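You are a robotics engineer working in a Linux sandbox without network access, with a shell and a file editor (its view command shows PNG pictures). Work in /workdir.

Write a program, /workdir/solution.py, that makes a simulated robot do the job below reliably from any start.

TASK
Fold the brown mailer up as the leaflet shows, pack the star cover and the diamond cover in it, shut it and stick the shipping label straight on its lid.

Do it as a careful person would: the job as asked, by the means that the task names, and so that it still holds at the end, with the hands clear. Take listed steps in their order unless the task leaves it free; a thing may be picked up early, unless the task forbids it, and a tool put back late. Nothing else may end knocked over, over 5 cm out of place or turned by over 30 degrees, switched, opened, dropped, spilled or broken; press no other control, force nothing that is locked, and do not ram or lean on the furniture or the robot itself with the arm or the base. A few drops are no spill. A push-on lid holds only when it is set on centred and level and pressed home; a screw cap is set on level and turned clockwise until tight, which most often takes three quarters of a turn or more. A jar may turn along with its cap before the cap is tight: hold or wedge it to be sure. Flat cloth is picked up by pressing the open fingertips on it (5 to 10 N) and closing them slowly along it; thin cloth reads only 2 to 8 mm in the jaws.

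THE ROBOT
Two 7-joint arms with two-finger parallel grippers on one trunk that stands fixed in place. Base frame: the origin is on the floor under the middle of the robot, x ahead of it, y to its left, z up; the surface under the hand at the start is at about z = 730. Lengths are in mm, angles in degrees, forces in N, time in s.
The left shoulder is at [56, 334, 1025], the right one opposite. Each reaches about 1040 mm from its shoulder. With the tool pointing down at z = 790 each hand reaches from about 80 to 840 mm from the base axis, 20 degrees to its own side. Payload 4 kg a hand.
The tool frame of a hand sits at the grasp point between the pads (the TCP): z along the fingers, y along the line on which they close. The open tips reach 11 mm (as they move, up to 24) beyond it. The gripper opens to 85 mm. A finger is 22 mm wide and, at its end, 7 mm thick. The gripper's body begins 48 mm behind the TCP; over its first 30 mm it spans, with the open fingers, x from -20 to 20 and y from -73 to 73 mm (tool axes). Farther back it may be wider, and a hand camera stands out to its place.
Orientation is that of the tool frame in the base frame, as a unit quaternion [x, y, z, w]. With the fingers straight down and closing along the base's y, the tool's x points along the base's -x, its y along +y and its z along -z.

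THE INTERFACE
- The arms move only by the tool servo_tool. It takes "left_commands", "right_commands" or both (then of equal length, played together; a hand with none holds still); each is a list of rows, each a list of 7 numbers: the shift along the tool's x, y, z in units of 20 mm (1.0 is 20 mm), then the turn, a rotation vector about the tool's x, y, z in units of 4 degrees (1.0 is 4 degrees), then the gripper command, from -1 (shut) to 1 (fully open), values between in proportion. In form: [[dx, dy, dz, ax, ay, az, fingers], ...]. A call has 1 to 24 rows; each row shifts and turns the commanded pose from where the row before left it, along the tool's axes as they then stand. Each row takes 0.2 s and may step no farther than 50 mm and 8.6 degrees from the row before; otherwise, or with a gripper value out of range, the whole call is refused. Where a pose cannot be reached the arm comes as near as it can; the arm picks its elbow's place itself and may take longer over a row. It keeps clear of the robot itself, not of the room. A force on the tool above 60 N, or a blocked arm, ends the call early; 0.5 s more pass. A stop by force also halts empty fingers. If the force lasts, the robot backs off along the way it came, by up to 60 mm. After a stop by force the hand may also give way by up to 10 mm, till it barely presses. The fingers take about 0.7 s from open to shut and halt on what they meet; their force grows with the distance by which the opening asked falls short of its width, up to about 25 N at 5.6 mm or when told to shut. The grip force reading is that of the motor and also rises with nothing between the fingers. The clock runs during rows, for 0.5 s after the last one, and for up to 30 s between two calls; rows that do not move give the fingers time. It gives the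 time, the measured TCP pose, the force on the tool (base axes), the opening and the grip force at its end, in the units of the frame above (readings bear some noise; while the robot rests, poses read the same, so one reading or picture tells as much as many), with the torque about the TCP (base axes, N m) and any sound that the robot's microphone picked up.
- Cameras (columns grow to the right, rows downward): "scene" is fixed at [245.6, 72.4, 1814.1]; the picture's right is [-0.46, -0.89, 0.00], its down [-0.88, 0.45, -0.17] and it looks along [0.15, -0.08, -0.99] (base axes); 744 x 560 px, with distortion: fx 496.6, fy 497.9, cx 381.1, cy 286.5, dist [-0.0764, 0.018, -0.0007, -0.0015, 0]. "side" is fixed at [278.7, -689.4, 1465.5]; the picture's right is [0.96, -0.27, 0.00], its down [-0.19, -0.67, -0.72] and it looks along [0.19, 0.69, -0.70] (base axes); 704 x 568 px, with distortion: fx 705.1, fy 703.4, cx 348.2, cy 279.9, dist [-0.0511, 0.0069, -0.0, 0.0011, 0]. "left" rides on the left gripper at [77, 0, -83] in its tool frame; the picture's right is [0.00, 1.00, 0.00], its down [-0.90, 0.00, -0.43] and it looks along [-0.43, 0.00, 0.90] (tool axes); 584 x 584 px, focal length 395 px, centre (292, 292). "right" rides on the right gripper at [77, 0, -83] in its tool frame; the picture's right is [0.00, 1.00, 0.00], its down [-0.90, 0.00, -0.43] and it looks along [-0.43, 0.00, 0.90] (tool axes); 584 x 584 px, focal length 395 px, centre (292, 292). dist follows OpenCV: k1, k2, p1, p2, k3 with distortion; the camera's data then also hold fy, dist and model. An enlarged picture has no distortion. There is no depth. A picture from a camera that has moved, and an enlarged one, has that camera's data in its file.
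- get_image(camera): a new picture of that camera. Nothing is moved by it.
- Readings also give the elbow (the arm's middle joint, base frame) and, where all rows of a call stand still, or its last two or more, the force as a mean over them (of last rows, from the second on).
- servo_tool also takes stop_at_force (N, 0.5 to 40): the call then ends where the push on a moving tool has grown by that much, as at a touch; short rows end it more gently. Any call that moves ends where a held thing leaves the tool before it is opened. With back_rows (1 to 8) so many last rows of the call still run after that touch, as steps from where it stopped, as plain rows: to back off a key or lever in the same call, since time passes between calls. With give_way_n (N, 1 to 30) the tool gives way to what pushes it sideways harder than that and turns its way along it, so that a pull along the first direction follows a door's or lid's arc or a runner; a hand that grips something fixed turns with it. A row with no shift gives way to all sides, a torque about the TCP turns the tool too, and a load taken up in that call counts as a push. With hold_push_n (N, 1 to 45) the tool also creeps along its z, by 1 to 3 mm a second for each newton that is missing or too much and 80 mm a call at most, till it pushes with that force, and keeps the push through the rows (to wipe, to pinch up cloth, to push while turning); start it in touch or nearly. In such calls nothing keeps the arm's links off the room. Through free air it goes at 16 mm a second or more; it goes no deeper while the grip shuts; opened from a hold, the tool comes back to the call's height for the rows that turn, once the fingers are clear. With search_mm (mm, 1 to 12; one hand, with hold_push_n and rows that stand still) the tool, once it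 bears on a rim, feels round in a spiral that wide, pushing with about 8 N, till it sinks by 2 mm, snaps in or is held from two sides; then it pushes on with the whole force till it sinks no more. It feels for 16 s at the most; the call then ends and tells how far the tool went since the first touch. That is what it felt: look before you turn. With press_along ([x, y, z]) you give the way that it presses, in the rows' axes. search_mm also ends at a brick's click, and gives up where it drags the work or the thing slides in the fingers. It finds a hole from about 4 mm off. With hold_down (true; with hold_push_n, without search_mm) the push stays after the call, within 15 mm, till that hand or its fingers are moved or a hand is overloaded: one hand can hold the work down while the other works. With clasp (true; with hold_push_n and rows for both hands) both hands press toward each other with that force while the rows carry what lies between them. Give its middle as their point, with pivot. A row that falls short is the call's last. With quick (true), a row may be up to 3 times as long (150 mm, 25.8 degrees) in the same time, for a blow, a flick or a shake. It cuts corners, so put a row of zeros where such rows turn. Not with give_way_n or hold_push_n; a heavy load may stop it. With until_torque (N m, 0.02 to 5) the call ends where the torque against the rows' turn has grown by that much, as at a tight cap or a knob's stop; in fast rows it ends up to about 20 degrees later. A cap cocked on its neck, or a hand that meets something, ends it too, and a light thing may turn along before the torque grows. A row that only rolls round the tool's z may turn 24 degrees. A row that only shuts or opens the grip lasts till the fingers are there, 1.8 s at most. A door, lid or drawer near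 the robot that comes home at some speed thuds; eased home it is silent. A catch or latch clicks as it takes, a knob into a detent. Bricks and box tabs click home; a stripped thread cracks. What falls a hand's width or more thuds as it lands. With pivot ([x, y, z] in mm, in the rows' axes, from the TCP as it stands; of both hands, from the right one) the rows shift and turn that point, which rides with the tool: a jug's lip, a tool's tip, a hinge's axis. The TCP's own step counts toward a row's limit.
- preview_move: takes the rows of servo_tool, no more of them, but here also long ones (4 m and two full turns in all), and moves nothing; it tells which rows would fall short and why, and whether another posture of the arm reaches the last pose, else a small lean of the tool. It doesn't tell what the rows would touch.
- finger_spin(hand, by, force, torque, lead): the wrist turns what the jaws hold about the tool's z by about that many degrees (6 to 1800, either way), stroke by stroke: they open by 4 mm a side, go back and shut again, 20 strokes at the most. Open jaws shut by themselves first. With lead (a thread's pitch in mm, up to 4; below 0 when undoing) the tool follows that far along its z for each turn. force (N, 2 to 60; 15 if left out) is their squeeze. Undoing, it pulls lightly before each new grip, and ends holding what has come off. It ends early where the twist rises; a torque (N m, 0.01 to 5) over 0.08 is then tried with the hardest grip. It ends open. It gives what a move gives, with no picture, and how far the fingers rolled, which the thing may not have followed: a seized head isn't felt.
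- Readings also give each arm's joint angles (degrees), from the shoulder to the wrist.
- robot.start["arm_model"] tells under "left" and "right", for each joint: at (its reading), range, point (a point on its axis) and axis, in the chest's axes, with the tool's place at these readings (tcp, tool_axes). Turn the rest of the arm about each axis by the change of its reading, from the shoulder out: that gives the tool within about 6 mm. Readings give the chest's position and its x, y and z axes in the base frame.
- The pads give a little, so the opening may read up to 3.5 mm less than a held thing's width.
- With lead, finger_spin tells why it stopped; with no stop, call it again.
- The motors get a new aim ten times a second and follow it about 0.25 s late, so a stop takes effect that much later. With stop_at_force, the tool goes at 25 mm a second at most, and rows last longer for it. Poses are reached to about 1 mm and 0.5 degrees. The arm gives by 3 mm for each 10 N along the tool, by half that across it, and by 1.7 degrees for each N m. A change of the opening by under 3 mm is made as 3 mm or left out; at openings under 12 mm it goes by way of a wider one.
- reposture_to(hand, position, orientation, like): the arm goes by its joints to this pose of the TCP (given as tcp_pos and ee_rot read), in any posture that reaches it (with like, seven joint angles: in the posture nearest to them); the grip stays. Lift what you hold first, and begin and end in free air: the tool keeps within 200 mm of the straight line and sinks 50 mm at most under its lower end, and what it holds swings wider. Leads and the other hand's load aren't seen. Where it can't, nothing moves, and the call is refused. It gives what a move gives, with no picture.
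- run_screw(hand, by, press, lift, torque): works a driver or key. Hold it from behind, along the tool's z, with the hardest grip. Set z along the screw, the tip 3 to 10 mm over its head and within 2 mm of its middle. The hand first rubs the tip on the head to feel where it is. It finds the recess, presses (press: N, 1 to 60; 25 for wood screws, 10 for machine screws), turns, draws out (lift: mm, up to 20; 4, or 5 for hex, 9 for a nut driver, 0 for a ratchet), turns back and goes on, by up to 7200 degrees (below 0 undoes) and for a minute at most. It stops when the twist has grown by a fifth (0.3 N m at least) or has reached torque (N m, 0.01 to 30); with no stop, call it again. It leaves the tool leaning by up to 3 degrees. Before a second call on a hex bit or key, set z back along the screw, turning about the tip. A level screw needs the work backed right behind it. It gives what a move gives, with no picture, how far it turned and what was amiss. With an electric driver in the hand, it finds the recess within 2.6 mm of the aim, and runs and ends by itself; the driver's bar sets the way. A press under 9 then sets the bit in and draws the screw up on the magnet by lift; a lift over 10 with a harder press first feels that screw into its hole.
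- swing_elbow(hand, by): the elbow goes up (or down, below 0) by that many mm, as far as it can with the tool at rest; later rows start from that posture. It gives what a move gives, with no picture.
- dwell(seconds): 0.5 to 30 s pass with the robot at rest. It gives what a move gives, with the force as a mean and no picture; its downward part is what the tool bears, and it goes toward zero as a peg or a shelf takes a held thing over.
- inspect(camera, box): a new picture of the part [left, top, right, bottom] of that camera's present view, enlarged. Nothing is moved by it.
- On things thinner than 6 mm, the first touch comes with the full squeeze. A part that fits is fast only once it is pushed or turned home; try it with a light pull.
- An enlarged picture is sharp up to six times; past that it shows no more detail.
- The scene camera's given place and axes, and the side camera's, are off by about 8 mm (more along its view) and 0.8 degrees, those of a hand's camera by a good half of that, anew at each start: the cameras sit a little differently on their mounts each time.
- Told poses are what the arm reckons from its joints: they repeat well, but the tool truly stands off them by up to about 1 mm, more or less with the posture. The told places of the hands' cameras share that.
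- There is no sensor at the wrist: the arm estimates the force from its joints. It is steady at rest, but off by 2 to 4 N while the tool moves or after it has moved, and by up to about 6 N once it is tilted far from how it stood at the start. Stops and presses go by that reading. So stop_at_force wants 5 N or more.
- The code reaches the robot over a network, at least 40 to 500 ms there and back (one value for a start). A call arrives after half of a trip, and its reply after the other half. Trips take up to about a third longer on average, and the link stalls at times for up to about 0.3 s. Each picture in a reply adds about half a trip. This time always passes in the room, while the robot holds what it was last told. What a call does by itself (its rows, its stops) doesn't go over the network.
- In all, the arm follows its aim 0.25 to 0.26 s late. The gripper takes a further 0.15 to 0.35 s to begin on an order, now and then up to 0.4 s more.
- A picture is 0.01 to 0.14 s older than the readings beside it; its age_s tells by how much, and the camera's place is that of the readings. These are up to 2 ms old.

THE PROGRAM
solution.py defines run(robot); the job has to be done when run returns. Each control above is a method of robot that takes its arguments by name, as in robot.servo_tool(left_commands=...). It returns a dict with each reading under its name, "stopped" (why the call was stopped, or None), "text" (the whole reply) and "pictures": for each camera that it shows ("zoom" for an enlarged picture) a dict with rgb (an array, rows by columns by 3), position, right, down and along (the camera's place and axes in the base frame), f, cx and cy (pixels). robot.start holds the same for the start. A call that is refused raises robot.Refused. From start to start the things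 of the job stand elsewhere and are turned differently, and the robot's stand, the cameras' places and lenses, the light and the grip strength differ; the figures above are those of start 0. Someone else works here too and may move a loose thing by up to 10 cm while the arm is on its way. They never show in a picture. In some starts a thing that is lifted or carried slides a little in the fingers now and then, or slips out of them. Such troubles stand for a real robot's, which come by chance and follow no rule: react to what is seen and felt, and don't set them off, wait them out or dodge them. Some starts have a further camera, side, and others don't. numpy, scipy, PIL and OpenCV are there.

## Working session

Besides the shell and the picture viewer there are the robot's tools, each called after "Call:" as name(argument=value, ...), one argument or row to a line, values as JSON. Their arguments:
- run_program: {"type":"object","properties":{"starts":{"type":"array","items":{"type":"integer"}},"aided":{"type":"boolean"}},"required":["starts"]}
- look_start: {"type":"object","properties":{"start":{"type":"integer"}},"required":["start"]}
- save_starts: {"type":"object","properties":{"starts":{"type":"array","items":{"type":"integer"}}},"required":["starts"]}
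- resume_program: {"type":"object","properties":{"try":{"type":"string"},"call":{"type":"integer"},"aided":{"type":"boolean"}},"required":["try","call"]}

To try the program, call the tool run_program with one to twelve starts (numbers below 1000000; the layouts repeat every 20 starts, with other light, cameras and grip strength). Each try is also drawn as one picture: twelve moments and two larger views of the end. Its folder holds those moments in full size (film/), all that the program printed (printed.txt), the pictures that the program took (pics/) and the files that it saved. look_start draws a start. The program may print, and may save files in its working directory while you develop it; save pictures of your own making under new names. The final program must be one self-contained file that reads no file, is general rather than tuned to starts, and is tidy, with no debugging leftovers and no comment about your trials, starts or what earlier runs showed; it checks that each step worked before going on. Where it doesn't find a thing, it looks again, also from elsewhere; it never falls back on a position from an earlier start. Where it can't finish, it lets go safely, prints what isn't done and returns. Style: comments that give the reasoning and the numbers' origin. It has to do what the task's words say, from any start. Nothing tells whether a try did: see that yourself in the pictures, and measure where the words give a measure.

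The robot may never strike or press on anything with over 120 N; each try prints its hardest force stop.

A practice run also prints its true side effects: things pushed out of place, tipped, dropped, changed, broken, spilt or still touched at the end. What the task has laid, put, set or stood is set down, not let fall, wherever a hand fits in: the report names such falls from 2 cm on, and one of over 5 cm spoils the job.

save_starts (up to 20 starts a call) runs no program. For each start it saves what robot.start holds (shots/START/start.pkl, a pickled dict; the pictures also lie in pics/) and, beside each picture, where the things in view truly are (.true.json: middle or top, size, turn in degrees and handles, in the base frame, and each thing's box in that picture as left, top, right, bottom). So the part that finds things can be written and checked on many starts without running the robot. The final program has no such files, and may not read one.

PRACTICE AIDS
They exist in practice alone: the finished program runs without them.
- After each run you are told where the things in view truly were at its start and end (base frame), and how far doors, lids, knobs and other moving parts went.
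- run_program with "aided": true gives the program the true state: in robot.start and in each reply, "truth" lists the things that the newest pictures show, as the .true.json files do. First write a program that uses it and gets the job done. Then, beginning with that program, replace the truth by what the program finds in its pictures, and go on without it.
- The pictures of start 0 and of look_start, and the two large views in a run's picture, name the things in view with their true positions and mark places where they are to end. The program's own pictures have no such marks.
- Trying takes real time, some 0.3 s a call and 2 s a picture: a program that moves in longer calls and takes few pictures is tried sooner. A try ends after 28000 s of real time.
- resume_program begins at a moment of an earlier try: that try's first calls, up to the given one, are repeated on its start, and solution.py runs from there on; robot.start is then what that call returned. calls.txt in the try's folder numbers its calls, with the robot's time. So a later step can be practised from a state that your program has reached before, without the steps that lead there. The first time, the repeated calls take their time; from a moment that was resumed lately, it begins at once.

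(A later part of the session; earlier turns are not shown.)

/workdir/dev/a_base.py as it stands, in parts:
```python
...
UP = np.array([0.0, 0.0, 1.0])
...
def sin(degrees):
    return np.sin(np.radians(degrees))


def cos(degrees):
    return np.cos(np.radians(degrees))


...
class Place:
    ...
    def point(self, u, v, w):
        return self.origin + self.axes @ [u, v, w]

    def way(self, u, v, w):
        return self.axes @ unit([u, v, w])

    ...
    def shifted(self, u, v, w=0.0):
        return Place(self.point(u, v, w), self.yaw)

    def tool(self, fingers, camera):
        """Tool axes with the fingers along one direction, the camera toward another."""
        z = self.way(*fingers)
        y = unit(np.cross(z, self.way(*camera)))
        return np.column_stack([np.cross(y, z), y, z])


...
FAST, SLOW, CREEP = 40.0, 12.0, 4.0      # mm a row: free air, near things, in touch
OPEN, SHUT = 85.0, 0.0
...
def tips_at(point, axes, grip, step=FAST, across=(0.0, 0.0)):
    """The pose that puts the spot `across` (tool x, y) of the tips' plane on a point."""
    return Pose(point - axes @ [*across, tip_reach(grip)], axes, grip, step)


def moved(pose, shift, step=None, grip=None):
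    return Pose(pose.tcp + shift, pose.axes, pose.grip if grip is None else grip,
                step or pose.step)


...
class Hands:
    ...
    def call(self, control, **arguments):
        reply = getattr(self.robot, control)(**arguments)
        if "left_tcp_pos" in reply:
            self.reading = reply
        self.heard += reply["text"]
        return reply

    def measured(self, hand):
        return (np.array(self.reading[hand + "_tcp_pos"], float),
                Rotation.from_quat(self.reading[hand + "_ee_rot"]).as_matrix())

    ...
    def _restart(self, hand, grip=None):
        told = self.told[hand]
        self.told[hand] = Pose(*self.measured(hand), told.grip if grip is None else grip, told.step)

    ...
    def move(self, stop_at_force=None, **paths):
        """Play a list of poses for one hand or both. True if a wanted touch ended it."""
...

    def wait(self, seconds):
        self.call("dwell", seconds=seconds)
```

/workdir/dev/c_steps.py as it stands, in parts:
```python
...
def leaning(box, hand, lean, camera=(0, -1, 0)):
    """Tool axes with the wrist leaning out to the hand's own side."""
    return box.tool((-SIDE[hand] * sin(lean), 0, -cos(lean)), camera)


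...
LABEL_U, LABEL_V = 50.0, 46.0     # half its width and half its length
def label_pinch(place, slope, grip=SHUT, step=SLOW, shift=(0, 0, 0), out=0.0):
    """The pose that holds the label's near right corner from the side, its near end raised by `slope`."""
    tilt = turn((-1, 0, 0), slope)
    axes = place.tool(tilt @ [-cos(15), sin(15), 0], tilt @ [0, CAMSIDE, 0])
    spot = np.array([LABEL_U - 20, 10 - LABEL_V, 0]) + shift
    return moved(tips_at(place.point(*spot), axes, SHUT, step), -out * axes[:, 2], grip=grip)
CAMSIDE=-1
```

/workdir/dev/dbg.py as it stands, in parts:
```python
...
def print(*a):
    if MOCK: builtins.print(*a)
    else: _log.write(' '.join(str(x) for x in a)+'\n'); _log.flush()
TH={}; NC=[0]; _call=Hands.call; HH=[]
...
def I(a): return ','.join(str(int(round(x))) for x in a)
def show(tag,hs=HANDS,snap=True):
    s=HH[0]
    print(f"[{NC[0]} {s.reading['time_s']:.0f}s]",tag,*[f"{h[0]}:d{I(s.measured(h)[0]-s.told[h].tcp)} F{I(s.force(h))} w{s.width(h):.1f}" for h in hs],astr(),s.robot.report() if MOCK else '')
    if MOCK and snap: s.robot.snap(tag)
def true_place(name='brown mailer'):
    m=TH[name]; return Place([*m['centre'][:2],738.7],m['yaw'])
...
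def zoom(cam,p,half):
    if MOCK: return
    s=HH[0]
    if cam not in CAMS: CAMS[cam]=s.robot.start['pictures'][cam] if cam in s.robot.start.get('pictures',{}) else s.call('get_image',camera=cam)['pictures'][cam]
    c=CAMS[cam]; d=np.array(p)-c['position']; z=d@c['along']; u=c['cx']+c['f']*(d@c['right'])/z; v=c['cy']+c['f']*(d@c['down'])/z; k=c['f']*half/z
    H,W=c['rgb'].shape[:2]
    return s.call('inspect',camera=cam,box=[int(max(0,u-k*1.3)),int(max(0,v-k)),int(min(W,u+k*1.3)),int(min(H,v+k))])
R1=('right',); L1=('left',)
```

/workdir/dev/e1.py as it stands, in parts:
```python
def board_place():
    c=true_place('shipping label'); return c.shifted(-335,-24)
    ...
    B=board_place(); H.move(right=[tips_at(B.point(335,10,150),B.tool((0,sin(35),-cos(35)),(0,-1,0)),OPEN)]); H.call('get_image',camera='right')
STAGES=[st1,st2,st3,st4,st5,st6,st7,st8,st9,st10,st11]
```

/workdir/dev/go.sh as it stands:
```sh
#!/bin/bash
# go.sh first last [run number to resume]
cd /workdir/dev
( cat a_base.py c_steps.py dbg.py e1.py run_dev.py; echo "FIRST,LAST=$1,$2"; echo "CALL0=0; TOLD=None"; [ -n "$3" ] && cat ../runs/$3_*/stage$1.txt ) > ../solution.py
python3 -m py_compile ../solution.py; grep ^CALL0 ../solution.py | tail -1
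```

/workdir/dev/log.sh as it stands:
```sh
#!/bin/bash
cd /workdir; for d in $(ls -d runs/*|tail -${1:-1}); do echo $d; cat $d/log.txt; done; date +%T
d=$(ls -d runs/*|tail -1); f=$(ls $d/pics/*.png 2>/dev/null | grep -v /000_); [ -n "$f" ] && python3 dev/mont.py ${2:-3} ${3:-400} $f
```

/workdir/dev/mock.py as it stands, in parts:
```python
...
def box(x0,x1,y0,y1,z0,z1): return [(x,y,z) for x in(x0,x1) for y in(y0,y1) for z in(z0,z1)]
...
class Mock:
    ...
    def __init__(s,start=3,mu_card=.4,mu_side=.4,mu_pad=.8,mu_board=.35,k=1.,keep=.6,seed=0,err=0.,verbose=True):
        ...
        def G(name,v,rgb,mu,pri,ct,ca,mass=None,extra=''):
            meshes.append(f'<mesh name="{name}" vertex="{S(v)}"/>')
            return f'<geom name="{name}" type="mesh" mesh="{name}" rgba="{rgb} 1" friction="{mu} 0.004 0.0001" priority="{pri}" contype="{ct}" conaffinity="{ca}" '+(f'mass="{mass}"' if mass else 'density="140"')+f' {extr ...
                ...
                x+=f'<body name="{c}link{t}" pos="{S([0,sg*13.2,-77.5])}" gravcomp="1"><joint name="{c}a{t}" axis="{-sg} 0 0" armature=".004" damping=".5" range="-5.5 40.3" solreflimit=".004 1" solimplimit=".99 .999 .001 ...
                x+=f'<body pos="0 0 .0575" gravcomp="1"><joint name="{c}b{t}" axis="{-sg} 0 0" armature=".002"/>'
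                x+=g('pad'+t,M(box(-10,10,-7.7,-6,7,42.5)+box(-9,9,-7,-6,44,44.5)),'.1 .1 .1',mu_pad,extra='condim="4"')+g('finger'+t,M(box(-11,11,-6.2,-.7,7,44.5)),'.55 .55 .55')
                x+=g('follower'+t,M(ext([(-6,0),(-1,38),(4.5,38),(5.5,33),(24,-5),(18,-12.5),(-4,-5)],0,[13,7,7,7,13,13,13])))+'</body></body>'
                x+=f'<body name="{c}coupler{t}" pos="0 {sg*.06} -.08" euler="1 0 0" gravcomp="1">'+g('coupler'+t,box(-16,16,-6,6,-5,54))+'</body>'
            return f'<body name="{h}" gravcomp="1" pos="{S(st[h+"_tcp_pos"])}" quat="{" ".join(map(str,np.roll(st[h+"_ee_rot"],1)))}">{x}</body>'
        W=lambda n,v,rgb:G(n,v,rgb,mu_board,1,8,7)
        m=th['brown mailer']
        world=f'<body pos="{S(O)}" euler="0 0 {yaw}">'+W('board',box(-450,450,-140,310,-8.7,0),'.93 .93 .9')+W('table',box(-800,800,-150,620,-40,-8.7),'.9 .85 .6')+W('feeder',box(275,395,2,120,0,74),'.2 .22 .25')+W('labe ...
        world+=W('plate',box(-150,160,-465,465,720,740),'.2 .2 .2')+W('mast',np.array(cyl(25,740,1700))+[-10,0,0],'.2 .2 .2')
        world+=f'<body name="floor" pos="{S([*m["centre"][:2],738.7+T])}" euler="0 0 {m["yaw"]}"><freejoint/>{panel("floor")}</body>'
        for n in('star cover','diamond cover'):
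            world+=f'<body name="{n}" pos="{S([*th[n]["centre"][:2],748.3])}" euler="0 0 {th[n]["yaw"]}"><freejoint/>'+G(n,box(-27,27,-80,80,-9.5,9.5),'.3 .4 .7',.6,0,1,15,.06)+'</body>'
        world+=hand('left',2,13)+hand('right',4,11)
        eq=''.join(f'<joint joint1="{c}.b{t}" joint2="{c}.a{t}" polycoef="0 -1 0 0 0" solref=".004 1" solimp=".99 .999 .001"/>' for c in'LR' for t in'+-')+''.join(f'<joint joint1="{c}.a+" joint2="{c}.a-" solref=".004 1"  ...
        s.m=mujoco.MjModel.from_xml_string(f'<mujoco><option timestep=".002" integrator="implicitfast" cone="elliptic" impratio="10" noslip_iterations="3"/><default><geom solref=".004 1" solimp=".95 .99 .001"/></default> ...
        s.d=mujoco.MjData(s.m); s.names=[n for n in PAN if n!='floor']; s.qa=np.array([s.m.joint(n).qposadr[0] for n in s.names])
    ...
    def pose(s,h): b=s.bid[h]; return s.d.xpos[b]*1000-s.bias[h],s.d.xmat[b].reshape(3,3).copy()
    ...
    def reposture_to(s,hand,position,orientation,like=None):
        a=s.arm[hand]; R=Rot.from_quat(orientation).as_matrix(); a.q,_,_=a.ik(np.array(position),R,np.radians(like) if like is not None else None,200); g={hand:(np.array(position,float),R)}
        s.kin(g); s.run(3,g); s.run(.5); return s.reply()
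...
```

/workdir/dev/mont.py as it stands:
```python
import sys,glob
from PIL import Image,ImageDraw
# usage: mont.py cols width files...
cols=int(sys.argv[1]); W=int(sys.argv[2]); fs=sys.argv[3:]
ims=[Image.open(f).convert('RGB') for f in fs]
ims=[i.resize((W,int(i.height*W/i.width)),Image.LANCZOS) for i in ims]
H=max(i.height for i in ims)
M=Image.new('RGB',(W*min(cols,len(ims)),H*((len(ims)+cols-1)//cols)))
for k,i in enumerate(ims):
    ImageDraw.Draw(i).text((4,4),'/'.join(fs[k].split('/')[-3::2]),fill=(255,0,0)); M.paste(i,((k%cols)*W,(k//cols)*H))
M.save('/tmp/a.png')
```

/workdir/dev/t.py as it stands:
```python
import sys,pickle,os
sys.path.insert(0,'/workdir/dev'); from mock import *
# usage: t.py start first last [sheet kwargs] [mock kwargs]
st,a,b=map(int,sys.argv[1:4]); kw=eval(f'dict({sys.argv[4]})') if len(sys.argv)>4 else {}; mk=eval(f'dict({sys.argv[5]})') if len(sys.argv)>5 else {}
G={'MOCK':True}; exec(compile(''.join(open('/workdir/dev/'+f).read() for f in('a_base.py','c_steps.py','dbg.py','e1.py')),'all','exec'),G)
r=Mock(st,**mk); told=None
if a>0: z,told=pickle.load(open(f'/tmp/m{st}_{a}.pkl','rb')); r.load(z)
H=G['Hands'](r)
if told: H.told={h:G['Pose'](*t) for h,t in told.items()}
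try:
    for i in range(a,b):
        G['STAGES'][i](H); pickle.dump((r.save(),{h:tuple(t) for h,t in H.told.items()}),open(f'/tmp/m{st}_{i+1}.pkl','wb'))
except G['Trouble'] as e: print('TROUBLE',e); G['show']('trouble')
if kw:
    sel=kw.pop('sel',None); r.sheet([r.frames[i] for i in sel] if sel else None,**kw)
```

```bash
cd /workdir/dev
python3 - <<'E'
import re
s=open('c_steps.py').read()
s=s.replace("tilt @ [-cos(15), sin(15), 0], tilt @ [0, CAMSIDE, 0]","tilt @ [-cos(20), sin(20), 0], tilt @ [0, 1, 0]").replace("CAMSIDE=-1\n","")
s=s.replace("spot = np.array([LABEL_U - 20, 10 - LABEL_V, 0]) + shift","spot = np.array([LABEL_U - 20, 9 - LABEL_V, 0]) + shift")
open('c_steps.py','w').write(s)
s=open('e1.py').read()
s=s.replace("STAGES=[st1,st2,st3,st4,st5,st6,st7,st8,st9,st10,st11]",'''def Q(H): print('   q',I(H.reading['left_joint angles']),I(H.reading['right_joint angles']))
def st12(H):
    L=board_place().shifted(335,24,75); Q(H); print(TH['shipping label'])
    eye=tips_at(L.point(-150,-45,60),L.tool((cos(0),0,-sin(0)),UP),OPEN)
    H.move(right=[label_pinch(L,0,24,FAST,(0,0,100),50),label_pinch(L,0,24,25,(0,0,3),45),label_pinch(L,0,24,SLOW,(0,0,3))],left=[moved(H.told['left'],60*UP),moved(eye,30*UP),eye]); show('astride'); Q(H)
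    H.call('get_image',camera='left')
    H.move(right=[label_pinch(L,0,g,SLOW,(0,0,w)) for g,w in((18,2),(13,1),(0,1),(0,1),(0,1),(0,1))]); show('pinched')
    H.call('get_image',camera='left')
    H.move(right=[label_pinch(L,a,SHUT,CREEP,(0,v,w)) for a,v,w in((5,0,5),(12,1,12))]); show('peel')
    H.call('get_image',camera='left')
    H.move(right=[label_pinch(L,a,SHUT,CREEP,(0,v,w)) for a,v,w in((20,2,22),(25,3,35))]); show('peel')
    H.call('get_image',camera='left')
    H.move(right=[label_pinch(L,25,SHUT,SLOW,(0,0,70))]); show('off')
    H.call('get_image',camera='left');print(TH['shipping label'])
    H.move(right=[label_pinch(L,0,SHUT,SLOW,(0,0,70))]); show('level')
    H.call('get_image',camera='left');print(TH['shipping label'])
STAGES=[st1,st2,st3,st4,st5,st6,st7,st8,st9,st10,st11,st12]''')
open('e1.py','w').write(s)
s=open('mock.py').read()
s=s.replace("W('label',box(285,385,-22,70,74.5,75),'1 1 1')","G('label',box(285,385,-22,70,74.5,75),'1 1 1',1,1,0,0)")
open('mock.py','w').write(s)
E
python3 t.py 3 11 12 "az=0,el=25,half=260,at=(300,0,70),size=400,sel=[0,2,4]"; ./go.sh 11 12 033
```

```text
   q -21,35,-16,113,-49,50,133 -48,17,-46,142,140,13,49
{'name': 'shipping label', 'centre': [471.0000000000001, -365.0, 813.7], 'yaw': -90.0, 'nc': 0}
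[2 334s] astride l:d0,0,0 F0,0,0 w85.0 r:d0,0,0 F0,0,0 w24.0 bw=89 fw=88 lbe=90 lfe=90 liw=89 llw=89 low=90 lwt=89 l=93 rbe=90 rfe=90 riw=89 rlw=89 row=90 rwt=89 tf=86 M=[473,-18,740]-87t0 
   q 29,68,-3,105,-120,84,175 -62,77,-10,94,131,-88,-103
[4 336s] pinched l:d0,0,0 F0,0,0 w85.0 r:d0,0,0 F0,0,0 w0.0  
[6 337s] peel l:d0,0,0 F0,0,0 w85.0 r:d0,0,0 F0,0,0 w0.0  
[8 339s] peel l:d0,0,0 F0,0,0 w85.0 r:d0,0,0 F0,0,0 w0.0  
[10 340s] off l:d0,0,0 F0,0,0 w85.0 r:d0,0,0 F0,0,0 w0.0  
{'name': 'shipping label', 'centre': [471.0000000000001, -365.0, 813.7], 'yaw': -90.0, 'nc': 11}
[12 342s] level l:d0,0,0 F0,0,0 w85.0 r:d0,0,0 F0,0,0 w0.0  
{'name': 'shipping label', 'centre': [471.0000000000001, -365.0, 813.7], 'yaw': -90.0, 'nc': 13}
CALL0=133
```

View /tmp/a.png

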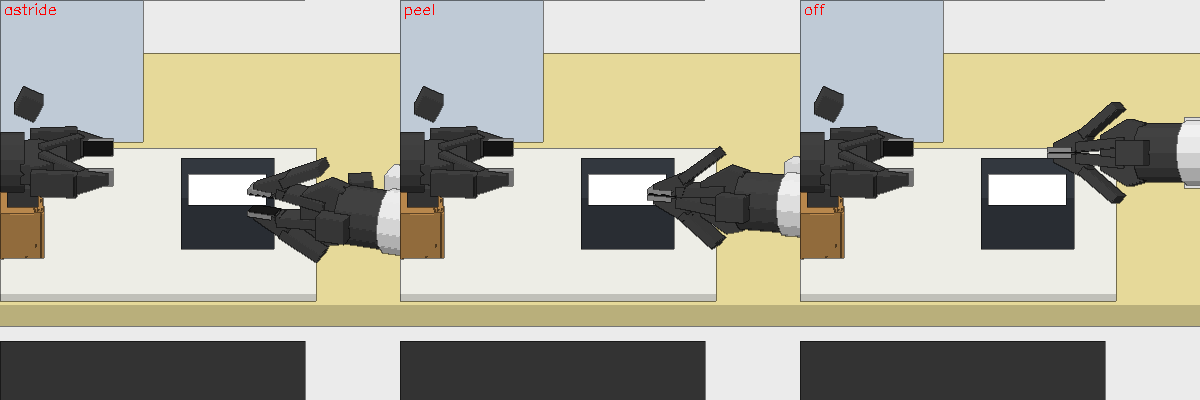

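```bash
cd /workdir/dev; python3 - <<'E'
s=open('a_base.py').read()
s=s.replace('''    def wait(self, seconds):''','''    def reposture(self, hand, pose, like):
        """Go to a pose by the joints, in the posture nearest to the angles `like`."""
        self.call("reposture_to", hand=hand, position=pose.tcp.tolist(), like=list(like),
                  orientation=Rotation.from_matrix(pose.axes).as_quat().tolist())
        self._restart(hand)

    def wait(self, seconds):''')
open('a_base.py','w').write(s)
s=open('e1.py').read()
s=s.replace("    H.move(right=[label_pinch(L,0,24,FAST,(0,0,100),50),","    H.reposture('right',label_pinch(L,0,24,FAST,(0,0,140),50),[-55,78,-5,88,-47,92,75]); show('rep'); Q(H); print(label_pinch(L,0,24,FAST,(0,0,140),50).tcp,H.measured('right')[0])\n    H.move(right=[label_pinch(L,0,24,FAST,(0,0,100),50),")
s=s.replace("L.tool((cos(0),0,-sin(0)),UP)","L.tool((cos(10),0,-sin(10)),UP)").replace("eye=tips_at(L.point(-150,-45,60)","eye=tips_at(L.point(-120,-10,30)")
open('e1.py','w').write(s)
E
python3 t.py 3 11 12 | head -8; ./go.sh 11 12 033
```

```text
   q -21,35,-16,113,-49,50,133 -48,17,-46,142,140,13,49
{'name': 'shipping label', 'centre': [471.0000000000001, -365.0, 813.7], 'yaw': -90.0, 'nc': 0}
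[1 327s] rep l:d0,0,0 F0,0,0 w85.0 r:d0,0,0 F0,0,0 w85.0 bw=89 fw=88 lbe=90 lfe=90 liw=89 llw=89 low=90 lwt=89 l=93 rbe=90 rfe=90 riw=89 rlw=89 row=90 rwt=89 tf=86 M=[473,-18,740]-87t0 
   q -21,35,-16,113,-49,50,133 -64,59,-5,97,-50,102,69
[ 408.6 -464.8  953.7] [ 408.6 -464.7  953.7]
[2 331s] astride l:d0,0,0 F0,0,0 w85.0 r:d0,0,0 F0,0,0 w24.0  
   q 16,70,-27,96,-110,51,175 -60,76,-6,94,-51,91,79
[4 333s] pinched l:d0,0,0 F0,0,0 w85.0 r:d0,0,0 F0,0,0 w0.0  
CALL0=133
```

Call:
resume_program(
  try="033_start3",
  call=133,
  aided=true,
)

```text
start 3: the program ran to its end; ended at 411 s after 13 calls; force stops 0; side effects: po label is still touched; picture: runs/034_start3/film.png
truly, at the start (base frame, mm): brown mailer middle [447.0, -30.0, 740.0], turned -90.0 degrees; star cover middle [477.0, 260.0, 748.0], turned -90.0 degrees; brown mailer inside top [451.0, -30.0, 742.0], turned -90.0 degrees; diamond cover middle [477.0, 350.0, 748.0], turned -90.0 degrees; shipping label middle [471.0, -365.0, 814.0], turned -90.0 degrees; brown mailer right back ear middle [535.0, -155.0, 740.0], turned to 0.0 degrees (shut 90.0, open 0.0); brown mailer left inner wall middle [447.0, 174.0, 740.0], turned to 0.0 degrees (shut 90.0, open 0.0); brown mailer left wall top middle [447.0, 140.0, 740.0], turned to 0.0 degrees (shut 90.0, open 0.0); brown mailer right outer wall middle [447.0, -165.0, 740.0], turned to -0.0 degrees (shut 90.0, open 0.0); brown mailer left back ear middle [535.0, 95.0, 740.0], turned to 0.0 degrees (shut 90.0, open 0.0); brown mailer right lid wing middle [624.0, -145.0, 740.0], turned to 0.0 degrees (shut 90.0, open 0.0); brown mailer left outer wall middle [447.0, 105.0, 740.0], turned to -0.0 degrees (shut 90.0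, open 0.0); brown mailer right wall top middle [447.0, -200.0, 740.0], turned to 0.0 degrees (shut 90.0, open 0.0); brown mailer back wall middle [536.0, -30.0, 740.0], turned to -0.0 degrees (shut 90.0, open 0.0); white work board middle [532.0, -30.0, 734.0], turned -90.0 degrees; brown mailer right inner wall middle [447.0, -234.0, 740.0], turned to 0.0 degrees (shut 90.0, open 0.0)
truly, at the end (base frame, mm): brown mailer middle [490.0, -18.0, 740.0], turned -90.0 degrees; star cover middle [490.0, -15.0, 751.0], turned 0.0 degrees; diamond cover middle [492.0, -15.0, 770.0], turned 0.0 degrees; shipping label middle [468.0, -366.0, 872.0], turned -86.0 degrees; brown mailer right wall top middle [490.0, -118.0, 804.0], turned to 90.0 degrees (shut 90.0, open 0.0); brown mailer right outer wall middle [490.0, -121.0, 772.0], turned to 89.6 degrees (shut 90.0, open 0.0); brown mailer right lid wing middle [491.0, -110.0, 778.0], turned to 89.0 degrees (shut 90.0, open 0.0); label feeder middle [509.0, -365.0, 776.0], turned -90.0 degrees; brown mailer lid middle [490.0, -18.0, 801.0], turned to 91.1 degrees (shut 90.0, open 0.0); brown mailer tuck flap middle [435.0, -18.0, 771.0], turned to 88.4 degrees (shut 90.0, open 0.0); brown mailer front wall middle [432.0, -18.0, 772.0], turned to 89.2 degrees (shut 90.0, open 0.0); white work board middle [532.0, -30.0, 734.0], turned -90.0 degrees; brown mailer back wall middle [547.0, -18.0, 772.0], turned to 91.2 degrees (shut 90.0, open 0.0); brown mailer left lid wing middle [491.0, 75.0, 778.0], turned to 89.0 degrees (shut 90.0, open 0.0); brown mailer left wall top middle [490.0, 82.0, 803.0], turned to 92.8 degrees (shut 90.0, open 0.0); brown mailer left inner wall middle [490.0, 79.0, 772.0], turned to 86.6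 degrees (shut 90.0, open 0.0)
truly, parts that move: brown mailer right back ear turns from 90 (shut) to 0 (open) degrees: 0 at the start, 0 to 0 on the way, 0 at the end; brown mailer left inner wall turns from 90 (shut) to 0 (open) degrees: 0 at the start, 0 to 86.8 on the way, 86.6 at the end; brown mailer left wall top turns from 90 (shut) to 0 (open) degrees: 0 at the start, 0 to 94 on the way, 92.8 at the end; brown mailer right outer wall turns from 90 (shut) to 0 (open) degrees: -0 at the start, -0 to 90.3 on the way, 89.6 at the end; brown mailer left back ear turns from 90 (shut) to 0 (open) degrees: 0 at the start, 0 to 0 on the way, 0 at the end; brown mailer right lid wing turns from 90 (shut) to 0 (open) degrees: 0 at the start, 0 to 156 on the way, 89 at the end; brown mailer left outer wall turns from 90 (shut) to 0 (open) degrees: -0 at the start, -0 to 90.3 on the way, 89.6 at the end; brown mailer right wall top turns from 90 (shut) to 0 (open) degrees: 0 at the start, 0 to 91.4 on the way, 90 at the end
```

```bash
cd /workdir/dev; ./log.sh 1 3 420
```

```text
runs/034_start3
   q -32,43,-36,104,-30,47,117 -66,48,-90,142,104,52,87
{'name': 'shipping label', 'centre': [472.0, -365.0, 814.0], 'size': [100.0, 92.0, 0.0], 'yaw': -90.0, 'tilt': 0, 'foot_top_z': [813.0, 815.0], 'nc': 0}
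[134 397s] rep l:d-1,-1,-2 F-2,-1,-3 w85.3 r:d0,0,0 F0,6,0 w85.3 bw=91 fw=89 lfe=90 liw=87 llw=89 low=90 lwt=93 l=91 tf=88 M=[490,-18,740]-90t0 
   q -32,43,-36,104,-30,47,117 -73,62,-21,96,-44,94,61
[ 409.6 -464.8  953.7] [ 409.9 -464.1  953.7]
[135 402s] astride l:d0,-1,-2 F-2,-2,0 w85.3 r:d0,0,0 F-2,4,0 w24.1 riw=89 rlw=89 row=90 rwt=90 
   q -6,104,-81,95,-40,-3,145 -69,79,-20,94,-43,82,71
[137 404s] pinched l:d0,-1,-2 F-2,-2,0 w85.3 r:d1,1,0 F-1,4,1 w0.3  
[139 406s] peel l:d0,-1,-2 F-2,-1,-2 w85.3 r:d0,2,1 F-4,6,-1 w0.3  
[141 408s] peel l:d0,-1,-2 F-2,-1,-2 w85.3 r:d1,1,1 F-3,4,-1 w0.3  
[143 410s] off l:d0,-1,-2 F-2,-1,-2 w85.3 r:d0,1,1 F-2,5,0 w0.3  
{'name': 'shipping label', 'centre': [462.0, -366.0, 860.0], 'size': [100.0, 92.0, 0.0], 'yaw': -84.0, 'tilt': 40, 'foot_top_z': [826.0, 894.0], 'nc': 144}
[145 411s] level l:d0,-1,-2 F-3,-1,-1 w85.3 r:d1,1,1 F-2,4,2 w0.3  
{'name': 'shipping label', 'centre': [469.0, -366.0, 872.0], 'size': [100.0, 92.0, 0.0], 'yaw': -86.0, 'tilt': 22, 'foot_top_z': [850.0, 894.0], 'nc': 146}
--- stage 12 ends at call 146
19:19:29
```

View /tmp/a.png

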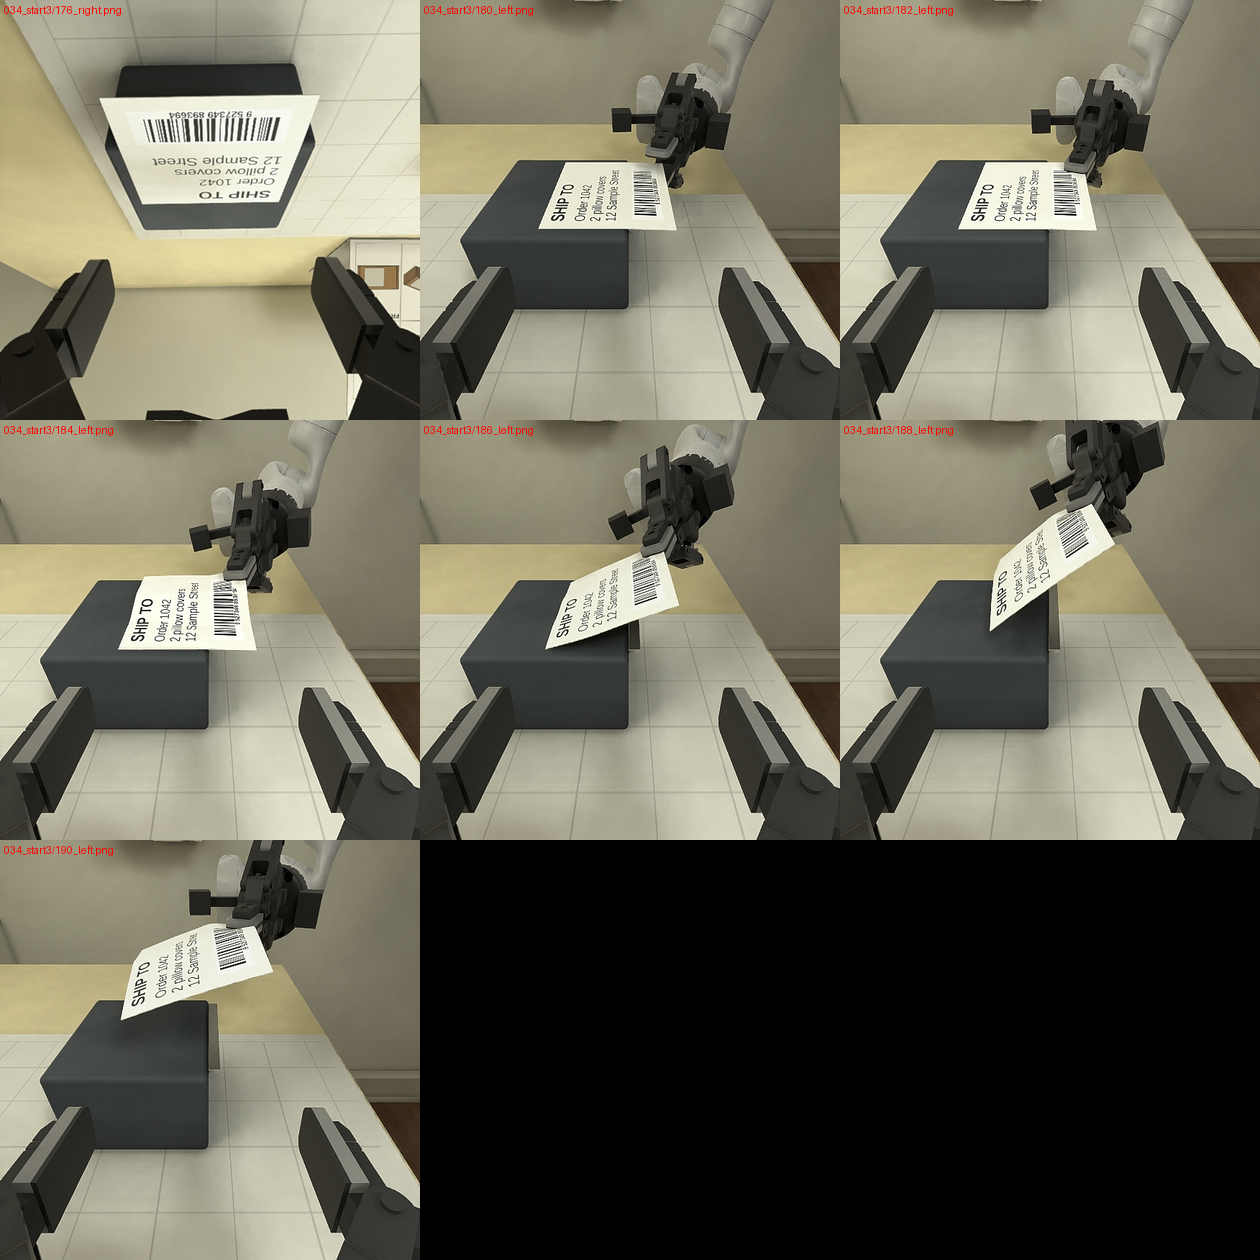

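```bash
cd /workdir/dev
python3 - <<'E'
s=open('c_steps.py').read()
s=s.replace("tilt @ [-cos(20), sin(20), 0]","tilt @ [-cos(25), sin(25), 0]").replace("np.array([LABEL_U - 20, 9 - LABEL_V, 0])","np.array([-12, 9 - LABEL_V, 0])")
open('c_steps.py','w').write(s)
s=open('e1.py').read()
i=s.index("def st12(H):"); 
s=s[:i]+'''def LB(): t=TH['shipping label']; print('   label',t['centre'],t['yaw'],t.get('tilt'),t.get('foot_top_z'),t['nc'])
def st12(H):
    L=board_place().shifted(335,24,75); T=true_place().shifted(10,0,66)
    H.reposture('right',label_pinch(L,0,24,FAST,(0,0,140),70),[-55,78,-5,88,-47,92,75])
    H.move(right=[label_pinch(L,0,24,FAST,(0,0,100),90),label_pinch(L,0,24,25,(0,0,3),85),label_pinch(L,0,24,SLOW,(0,0,3))]); show('astride',R1); Q(H)
    H.move(right=[label_pinch(L,0,g,SLOW,(0,0,w)) for g,w in((18,2),(13,1),(0,1),(0,1),(0,1),(0,1))]); show('pinched',R1)
    eye=tips_at(T.point(-80,0,40),T.tool((cos(20),0,-sin(20)),UP),OPEN)
    H.move(right=[label_pinch(L,a,SHUT,6,(0,v,w)) for a,v,w in((5,0,5),(12,1,12),(20,2,22),(20,3,40))]+[label_pinch(L,15,SHUT,SLOW,(0,0,75)),label_pinch(T,15,SHUT,25,(0,0,80)),label_pinch(T,15,SHUT,SLOW,(0,10,55))]); H.move(left=[eye]); show('over'); Q(H)
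    H.call('get_image',camera='left'); LB()
def st13(H):
    T=true_place().shifted(10,0,66)
    for a,w in((15,40),(18,30),(22,22),(24,16)):
        H.move(right=[label_pinch(T,a,SHUT,CREEP,(0,82-np.sqrt(82**2-w*w),w))]); show(f'down {w}',R1)
        if w in(40,16): H.call('get_image',camera='left')
        LB()
    press=tips_at(T.point(-15,25,0),leaning(T,'left',20,UP),SHUT,SLOW)
    H.move(left=[moved(press,40*UP,FAST),moved(press,10*UP),moved(press,-4*UP,CREEP)]); show('pressed'); LB()
    H.call('get_image',camera='left')
def st14(H):
    T=true_place().shifted(10,0,66)
    H.move(right=[label_pinch(T,24,g,CREEP,(0,1.6+g/2*sin(24),16+g/2*cos(24))) for g in(7,14,14)]); show('opened'); LB()
    zoom('side',T.origin,90)
    for o in (15,35,70):
        H.move(right=[moved(label_pinch(T,24,14,CREEP,(0,4.4,22.4)),o*T.way(0.3,-1,0))]); show(f'out {o}'); LB()
        zoom('side',T.origin,90)
    H.move(left=[moved(H.told['left'],30*UP),tips_at(T.point(-80,0,30),T.tool((cos(20),0,-sin(20)),UP),OPEN)]); H.call('get_image',camera='left'); LB()
STAGES=[st1,st2,st3,st4,st5,st6,st7,st8,st9,st10,st11,st12,st13,st14]
'''
open('e1.py','w').write(s)
E
python3 t.py 3 11 14 | grep -v label; ./go.sh 11 14 033
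```

```text
[2 331s] astride r:d0,0,0 F0,0,0 w24.0 bw=89 fw=88 lbe=90 lfe=90 liw=89 llw=89 low=90 lwt=89 l=93 rbe=90 rfe=90 riw=89 rlw=89 row=90 rwt=89 tf=86 M=[473,-18,740]-87t0 
   q -21,35,-16,113,-49,50,133 -61,76,-8,106,-56,83,87
[3 332s] pinched r:d0,0,0 F0,0,0 w0.0  
[6 341s] over l:d0,0,0 F0,0,0 w85.0 r:d0,0,0 F0,0,0 w0.0  
   q -26,62,-32,115,-74,44,165 -21,73,-26,135,-113,66,109
[8 342s] down 40 r:d-1,0,2 F-2,0,5 w0.0 M=[476,-17,740]-86t0 
      touch Rcou+/fw:5
[10 343s] down 30 r:d-1,0,3 F-2,0,6 w0.0 fw=90 
      touch Rcou+/fw:6
[11 344s] down 22 r:d-1,0,4 F-3,0,8 w0.0  
      touch Rcou+/fw:8
[12 345s] down 16 r:d-2,0,6 F-4,0,14 w0.0  
      touch Rcou+/fw:14
[14 348s] pressed l:d0,0,6 F0,0,13 w0.0 r:d-2,0,6 F-5,0,13 w0.0 fw=92 
      touch Lfin-/lid:13 Rcou+/fw:14
[16 350s] opened l:d1,0,6 F3,1,13 w0.0 r:d-4,-1,3 F-9,-1,7 w13.7 M=[478,-17,740]-85t0 
      touch Lfin-/lid:13 Rcou+/fw:13 Rfol+/fw:15
[17 351s] out 15 l:d1,0,6 F1,0,13 w0.0 r:d0,0,0 F0,0,0 w14.0 fw=88 
      touch Lfin-/lid:13 Rfol+/fw:10
[18 352s] out 35 l:d0,0,6 F1,0,13 w0.0 r:d0,0,0 F0,0,0 w14.0 M=[478,-18,740]-85t0 
      touch Lfin-/lid:13
[19 355s] out 70 l:d0,0,6 F1,0,13 w0.0 r:d0,0,0 F0,0,0 w14.0  
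      touch Lfin-/lid:13
CALL0=133
```

```bash
cd /workdir/dev; python3 - <<'E'
s=open('e1.py').read()
s=s.replace("label_pinch(T,15,SHUT,25,(0,0,80)),label_pinch(T,15,SHUT,SLOW,(0,10,55))","label_pinch(T,15,SHUT,25,(0,0,85)),label_pinch(T,20,SHUT,SLOW,(0,14,65))")
s=s.replace("((15,40),(18,30),(22,22),(24,16))","((20,46),(26,36),(31,27),(35,20))").replace("if w in(40,16)","if w in(46,20)")
s=s.replace("label_pinch(T,24,g,CREEP,(0,1.6+g/2*sin(24),16+g/2*cos(24)))","label_pinch(T,35,g,CREEP,(0,2.5+g/2*sin(35),20+g/2*cos(35)))").replace("label_pinch(T,24,14,CREEP,(0,4.4,22.4))","label_pinch(T,35,14,CREEP,(0,6.5,25.7))")
open('e1.py','w').write(s)
E
python3 t.py 3 11 14 | grep -v label | tail -16; ./go.sh 11 14 033
```

```text
   q -26,62,-32,115,-74,44,165 -21,69,-28,135,-114,63,101
[8 342s] down 46 r:d0,0,0 F0,0,0 w0.0  
[10 343s] down 36 r:d0,0,0 F0,0,0 w0.0  
[11 344s] down 27 r:d0,0,0 F0,0,0 w0.0  
[12 345s] down 20 r:d0,0,2 F0,0,4 w0.0  
      touch Rcou+/fw:4
[14 348s] pressed l:d0,0,6 F-1,0,14 w0.0 r:d-1,0,2 F-1,0,4 w0.0  
      touch Lfin-/lid:14 Rcou+/fw:4
[16 350s] opened l:d0,0,6 F0,0,14 w0.0 r:d-1,0,1 F-2,0,3 w14.0  
      touch Lfin-/lid:14 Rcou+/fw:4
[17 351s] out 15 l:d0,0,6 F0,0,14 w0.0 r:d0,0,0 F0,0,0 w14.0  
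      touch Lfin-/lid:14 Rcou+/fw:3
[18 352s] out 35 l:d0,0,6 F0,0,14 w0.0 r:d0,0,0 F0,0,0 w14.0  
      touch Lfin-/lid:14
[19 355s] out 70 l:d0,0,6 F0,0,14 w0.0 r:d0,0,0 F0,0,0 w14.0  
      touch Lfin-/lid:14
CALL0=133
```

```bash
cd /workdir/dev; python3 t.py 3 12 13 "az=-90,el=5,half=130,at=(0,0,80),size=400,sel=[0,3]" >/dev/null; cp /tmp/a.png /tmp/b.png;  python3 t.py 3 12 13 "az=0,el=89,half=160,at=(40,0,80),size=400,sel=[3]" >/dev/null; python3 -c "
import cv2,numpy as np; cv2.imwrite('/tmp/a.png',np.hstack([cv2.imread('/tmp/b.png'),cv2.imread('/tmp/a.png')]))"
```

```text
(no output)
```

View /tmp/a.png

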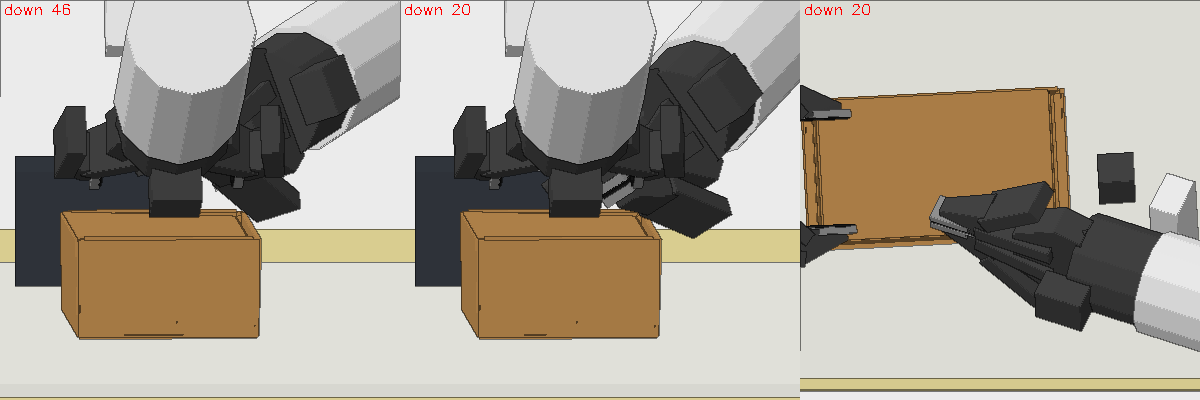

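```bash
cd /workdir/dev; sed -i 's/(31,27),(35,20))/(31,29),(35,24))/; s/if w in(46,20)/if w in(46,24)/; s/(0,2.5+g\/2\*sin(35),20+g/(0,3.6+g\/2*sin(35),24+g/; s/(0,6.5,25.7)/(0,7.6,29.7)/' e1.py; ./go.sh 11 14 033
```

```text
CALL0=133
```

Call:
resume_program(
  try="033_start3",
  call=133,
  aided=true,
)

```text
start 3: the program ran to its end; ended at 389 s after 0 calls; force stops 0; side effects: none; picture: runs/035_start3/film.png
truly, at the start (base frame, mm): brown mailer middle [447.0, -30.0, 740.0], turned -90.0 degrees; star cover middle [477.0, 260.0, 748.0], turned -90.0 degrees; brown mailer inside top [451.0, -30.0, 742.0], turned -90.0 degrees; diamond cover middle [477.0, 350.0, 748.0], turned -90.0 degrees; shipping label middle [471.0, -365.0, 814.0], turned -90.0 degrees; brown mailer right back ear middle [535.0, -155.0, 740.0], turned to 0.0 degrees (shut 90.0, open 0.0); brown mailer left inner wall middle [447.0, 174.0, 740.0], turned to 0.0 degrees (shut 90.0, open 0.0); brown mailer left wall top middle [447.0, 140.0, 740.0], turned to 0.0 degrees (shut 90.0, open 0.0); brown mailer right outer wall middle [447.0, -165.0, 740.0], turned to -0.0 degrees (shut 90.0, open 0.0); brown mailer left back ear middle [535.0, 95.0, 740.0], turned to 0.0 degrees (shut 90.0, open 0.0); brown mailer right lid wing middle [624.0, -145.0, 740.0], turned to 0.0 degrees (shut 90.0, open 0.0); brown mailer left outer wall middle [447.0, 105.0, 740.0], turned to -0.0 degrees (shut 90.0, open 0.0); brown mailer right wall top middle [447.0, -200.0, 740.0], turned to 0.0 degrees (shut 90.0, open 0.0); brown mailer back wall middle [536.0, -30.0, 740.0], turned to -0.0 degrees (shut 90.0, open 0.0); white work board middle [532.0, -30.0, 734.0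], turned -90.0 degrees; brown mailer right inner wall middle [447.0, -234.0, 740.0], turned to 0.0 degrees (shut 90.0, open 0.0)
truly, at the end (base frame, mm): shipping label middle [472.0, -365.0, 814.0], turned -90.0 degrees; label feeder middle [509.0, -365.0, 776.0], turned -90.0 degrees; brown mailer left wall top middle [490.0, 82.0, 803.0], turned to 92.8 degrees (shut 90.0, open 0.0); brown mailer left outer wall middle [490.0, 86.0, 772.0], turned to 89.6 degrees (shut 90.0, open 0.0); brown mailer left lid wing middle [491.0, 75.0, 778.0], turned to 89.0 degrees (shut 90.0, open 0.0); brown mailer left inner wall middle [490.0, 79.0, 772.0], turned to 86.6 degrees (shut 90.0, open 0.0); brown mailer lid middle [490.0, -18.0, 801.0], turned to 91.2 degrees (shut 90.0, open 0.0); brown mailer back wall middle [547.0, -18.0, 772.0], turned to 91.2 degrees (shut 90.0, open 0.0); brown mailer tuck flap middle [435.0, -18.0, 771.0], turned to 88.4 degrees (shut 90.0, open 0.0); brown mailer front wall middle [432.0, -18.0, 772.0], turned to 89.2 degrees (shut 90.0, open 0.0); brown mailer right wall top middle [490.0, -118.0, 804.0], turned to 90.0 degrees (shut 90.0, open 0.0); white work board middle [532.0, -30.0, 734.0], turned -90.0 degrees; brown mailer right outer wall middle [490.0, -121.0, 772.0], turned to 89.6 degrees (shut 90.0, open 0.0); brown mailer right inner wall middle [490.0, -114.0, 773.0], turned to 89.3 degrees (shut 90.0, open 0.0); brown mailer right lid wing middle [491.0, -110.0, 778.0], turned to 89.1 degrees (shut 90.0, open 0.0); leaflet middle [888.0, 74.0, 863.0], turned -93.0 degrees
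truly, parts that move: brown mailer right back ear turns from 90 (shut) to 0 (open) degrees: 0 at the start, 0 to 0 on the way, 0 at the end; brown mailer left inner wall turns from 90 (shut) to 0 (open) degrees: 0 at the start, 0 to 86.6 on the way, 86.6 at the end; brown mailer left wall top turns from 90 (shut) to 0 (open) degrees: 0 at the start, 0 to 92.8 on the way, 92.8 at the end; brown mailer right outer wall turns from 90 (shut) to 0 (open) degrees: -0 at the start, -0 to 89.6 on the way, 89.6 at the end; brown mailer left back ear turns from 90 (shut) to 0 (open) degrees: 0 at the start, 0 to 0 on the way, 0 at the end; brown mailer right lid wing turns from 90 (shut) to 0 (open) degrees: 0 at the start, 0 to 89.1 on the way, 89.1 at the end; brown mailer left outer wall turns from 90 (shut) to 0 (open) degrees: -0 at the start, -0 to 89.6 on the way, 89.6 at the end; brown mailer right wall top turns from 90 (shut) to 0 (open) degrees: 0 at the start, 0 to 90 on the way, 90 at the end
```

```bash
cd /workdir/dev; rm -f ../runs/035*/pics/*_side.png ../runs/035*/pics/*_right.png; ./log.sh 1 3 420
```

```text
runs/035_start3
Traceback (most recent call last):
  File "solution.py", line 742, in run
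    STAGES[i](H); print(f'--- stage {i+1} ends at call {NC[0]}')
    ~~~~~~~~~^^^
  File "solution.py", line 711, in st12
    L=board_place().shifted(335,24,75); T=true_place().shifted(10,0,66)
                                          ~~~~~~~~~~^^
  File "solution.py", line 649, in true_place
    m=TH[name]; return Place([*m['centre'][:2],738.7],m['yaw'])
      ~~^^^^^^
KeyError: 'brown mailer'

[133 389s] error l:d-1,-1,-2 F-1,0,-2 w85.3 r:d-1,0,-3 F1,0,1 w85.3  
19:29:07
```

View /tmp/a.png

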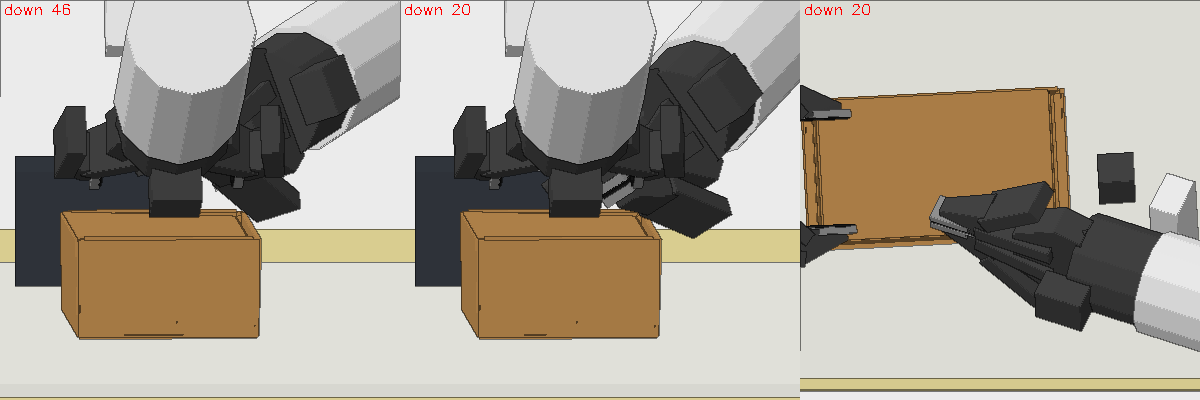

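```bash
cd /workdir/dev; python3 - <<'E'
s=open('e1.py').read()
s=s.replace("L=board_place().shifted(335,24,75); T=true_place().shifted(10,0,66)\n","L=board_place().shifted(335,24,75)\n").replace("    eye=tips_at(T.point(-80,0,40)","    T=true_place().shifted(10,0,66)\n    eye=tips_at(T.point(-80,0,40)")
open('e1.py','w').write(s)
E
./go.sh 11 14 033
```

```text
CALL0=133
```

Call:
resume_program(
  try="033_start3",
  call=133,
  aided=true,
)

```text
start 3: the program ran to its end; ended at 403 s after 3 calls; force stops 0; side effects: po label is still touched; picture: runs/036_start3/film.png
truly, at the start (base frame, mm): brown mailer middle [447.0, -30.0, 740.0], turned -90.0 degrees; star cover middle [477.0, 260.0, 748.0], turned -90.0 degrees; brown mailer inside top [451.0, -30.0, 742.0], turned -90.0 degrees; diamond cover middle [477.0, 350.0, 748.0], turned -90.0 degrees; shipping label middle [471.0, -365.0, 814.0], turned -90.0 degrees; brown mailer right back ear middle [535.0, -155.0, 740.0], turned to 0.0 degrees (shut 90.0, open 0.0); brown mailer left inner wall middle [447.0, 174.0, 740.0], turned to 0.0 degrees (shut 90.0, open 0.0); brown mailer left wall top middle [447.0, 140.0, 740.0], turned to 0.0 degrees (shut 90.0, open 0.0); brown mailer right outer wall middle [447.0, -165.0, 740.0], turned to -0.0 degrees (shut 90.0, open 0.0); brown mailer left back ear middle [535.0, 95.0, 740.0], turned to 0.0 degrees (shut 90.0, open 0.0); brown mailer right lid wing middle [624.0, -145.0, 740.0], turned to 0.0 degrees (shut 90.0, open 0.0); brown mailer left outer wall middle [447.0, 105.0, 740.0], turned to -0.0 degrees (shut 90.0, open 0.0); brown mailer right wall top middle [447.0, -200.0, 740.0], turned to 0.0 degrees (shut 90.0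, open 0.0); brown mailer back wall middle [536.0, -30.0, 740.0], turned to -0.0 degrees (shut 90.0, open 0.0); white work board middle [532.0, -30.0, 734.0], turned -90.0 degrees; brown mailer right inner wall middle [447.0, -234.0, 740.0], turned to 0.0 degrees (shut 90.0, open 0.0)
truly, at the end (base frame, mm): shipping label middle [472.0, -365.0, 814.0], turned -90.0 degrees; label feeder middle [509.0, -365.0, 776.0], turned -90.0 degrees; brown mailer left wall top middle [490.0, 82.0, 803.0], turned to 92.8 degrees (shut 90.0, open 0.0); brown mailer left outer wall middle [490.0, 86.0, 772.0], turned to 89.6 degrees (shut 90.0, open 0.0); brown mailer left lid wing middle [491.0, 75.0, 778.0], turned to 89.0 degrees (shut 90.0, open 0.0); brown mailer left inner wall middle [490.0, 79.0, 772.0], turned to 86.6 degrees (shut 90.0, open 0.0); brown mailer lid middle [490.0, -18.0, 801.0], turned to 91.2 degrees (shut 90.0, open 0.0); brown mailer back wall middle [547.0, -18.0, 772.0], turned to 91.2 degrees (shut 90.0, open 0.0); brown mailer tuck flap middle [435.0, -18.0, 771.0], turned to 88.4 degrees (shut 90.0, open 0.0); brown mailer front wall middle [432.0, -18.0, 772.0], turned to 89.2 degrees (shut 90.0, open 0.0); brown mailer right outer wall middle [490.0, -121.0, 772.0], turned to 89.6 degrees (shut 90.0, open 0.0); brown mailer right wall top middle [490.0, -118.0, 804.0], turned to 90.0 degrees (shut 90.0, open 0.0); white work board middle [532.0, -30.0, 734.0], turned -90.0 degrees; brown mailer right inner wall middle [490.0, -114.0, 773.0], turned to 89.3 degrees (shut 90.0, open 0.0); brown mailer right lid wing middle [491.0, -110.0, 778.0], turned to 89.1 degrees (shut 90.0, open 0.0); leaflet middle [888.0, 74.0, 863.0], turned -93.0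 degrees
truly, parts that move: brown mailer right back ear turns from 90 (shut) to 0 (open) degrees: 0 at the start, 0 to 0 on the way, 0 at the end; brown mailer left inner wall turns from 90 (shut) to 0 (open) degrees: 0 at the start, 0 to 86.6 on the way, 86.6 at the end; brown mailer left wall top turns from 90 (shut) to 0 (open) degrees: 0 at the start, 0 to 92.8 on the way, 92.8 at the end; brown mailer right outer wall turns from 90 (shut) to 0 (open) degrees: -0 at the start, -0 to 89.6 on the way, 89.6 at the end; brown mailer left back ear turns from 90 (shut) to 0 (open) degrees: 0 at the start, 0 to 0 on the way, 0 at the end; brown mailer right lid wing turns from 90 (shut) to 0 (open) degrees: 0 at the start, 0 to 89.1 on the way, 89.1 at the end; brown mailer left outer wall turns from 90 (shut) to 0 (open) degrees: -0 at the start, -0 to 89.6 on the way, 89.6 at the end; brown mailer right wall top turns from 90 (shut) to 0 (open) degrees: 0 at the start, 0 to 90 on the way, 90 at the end
```

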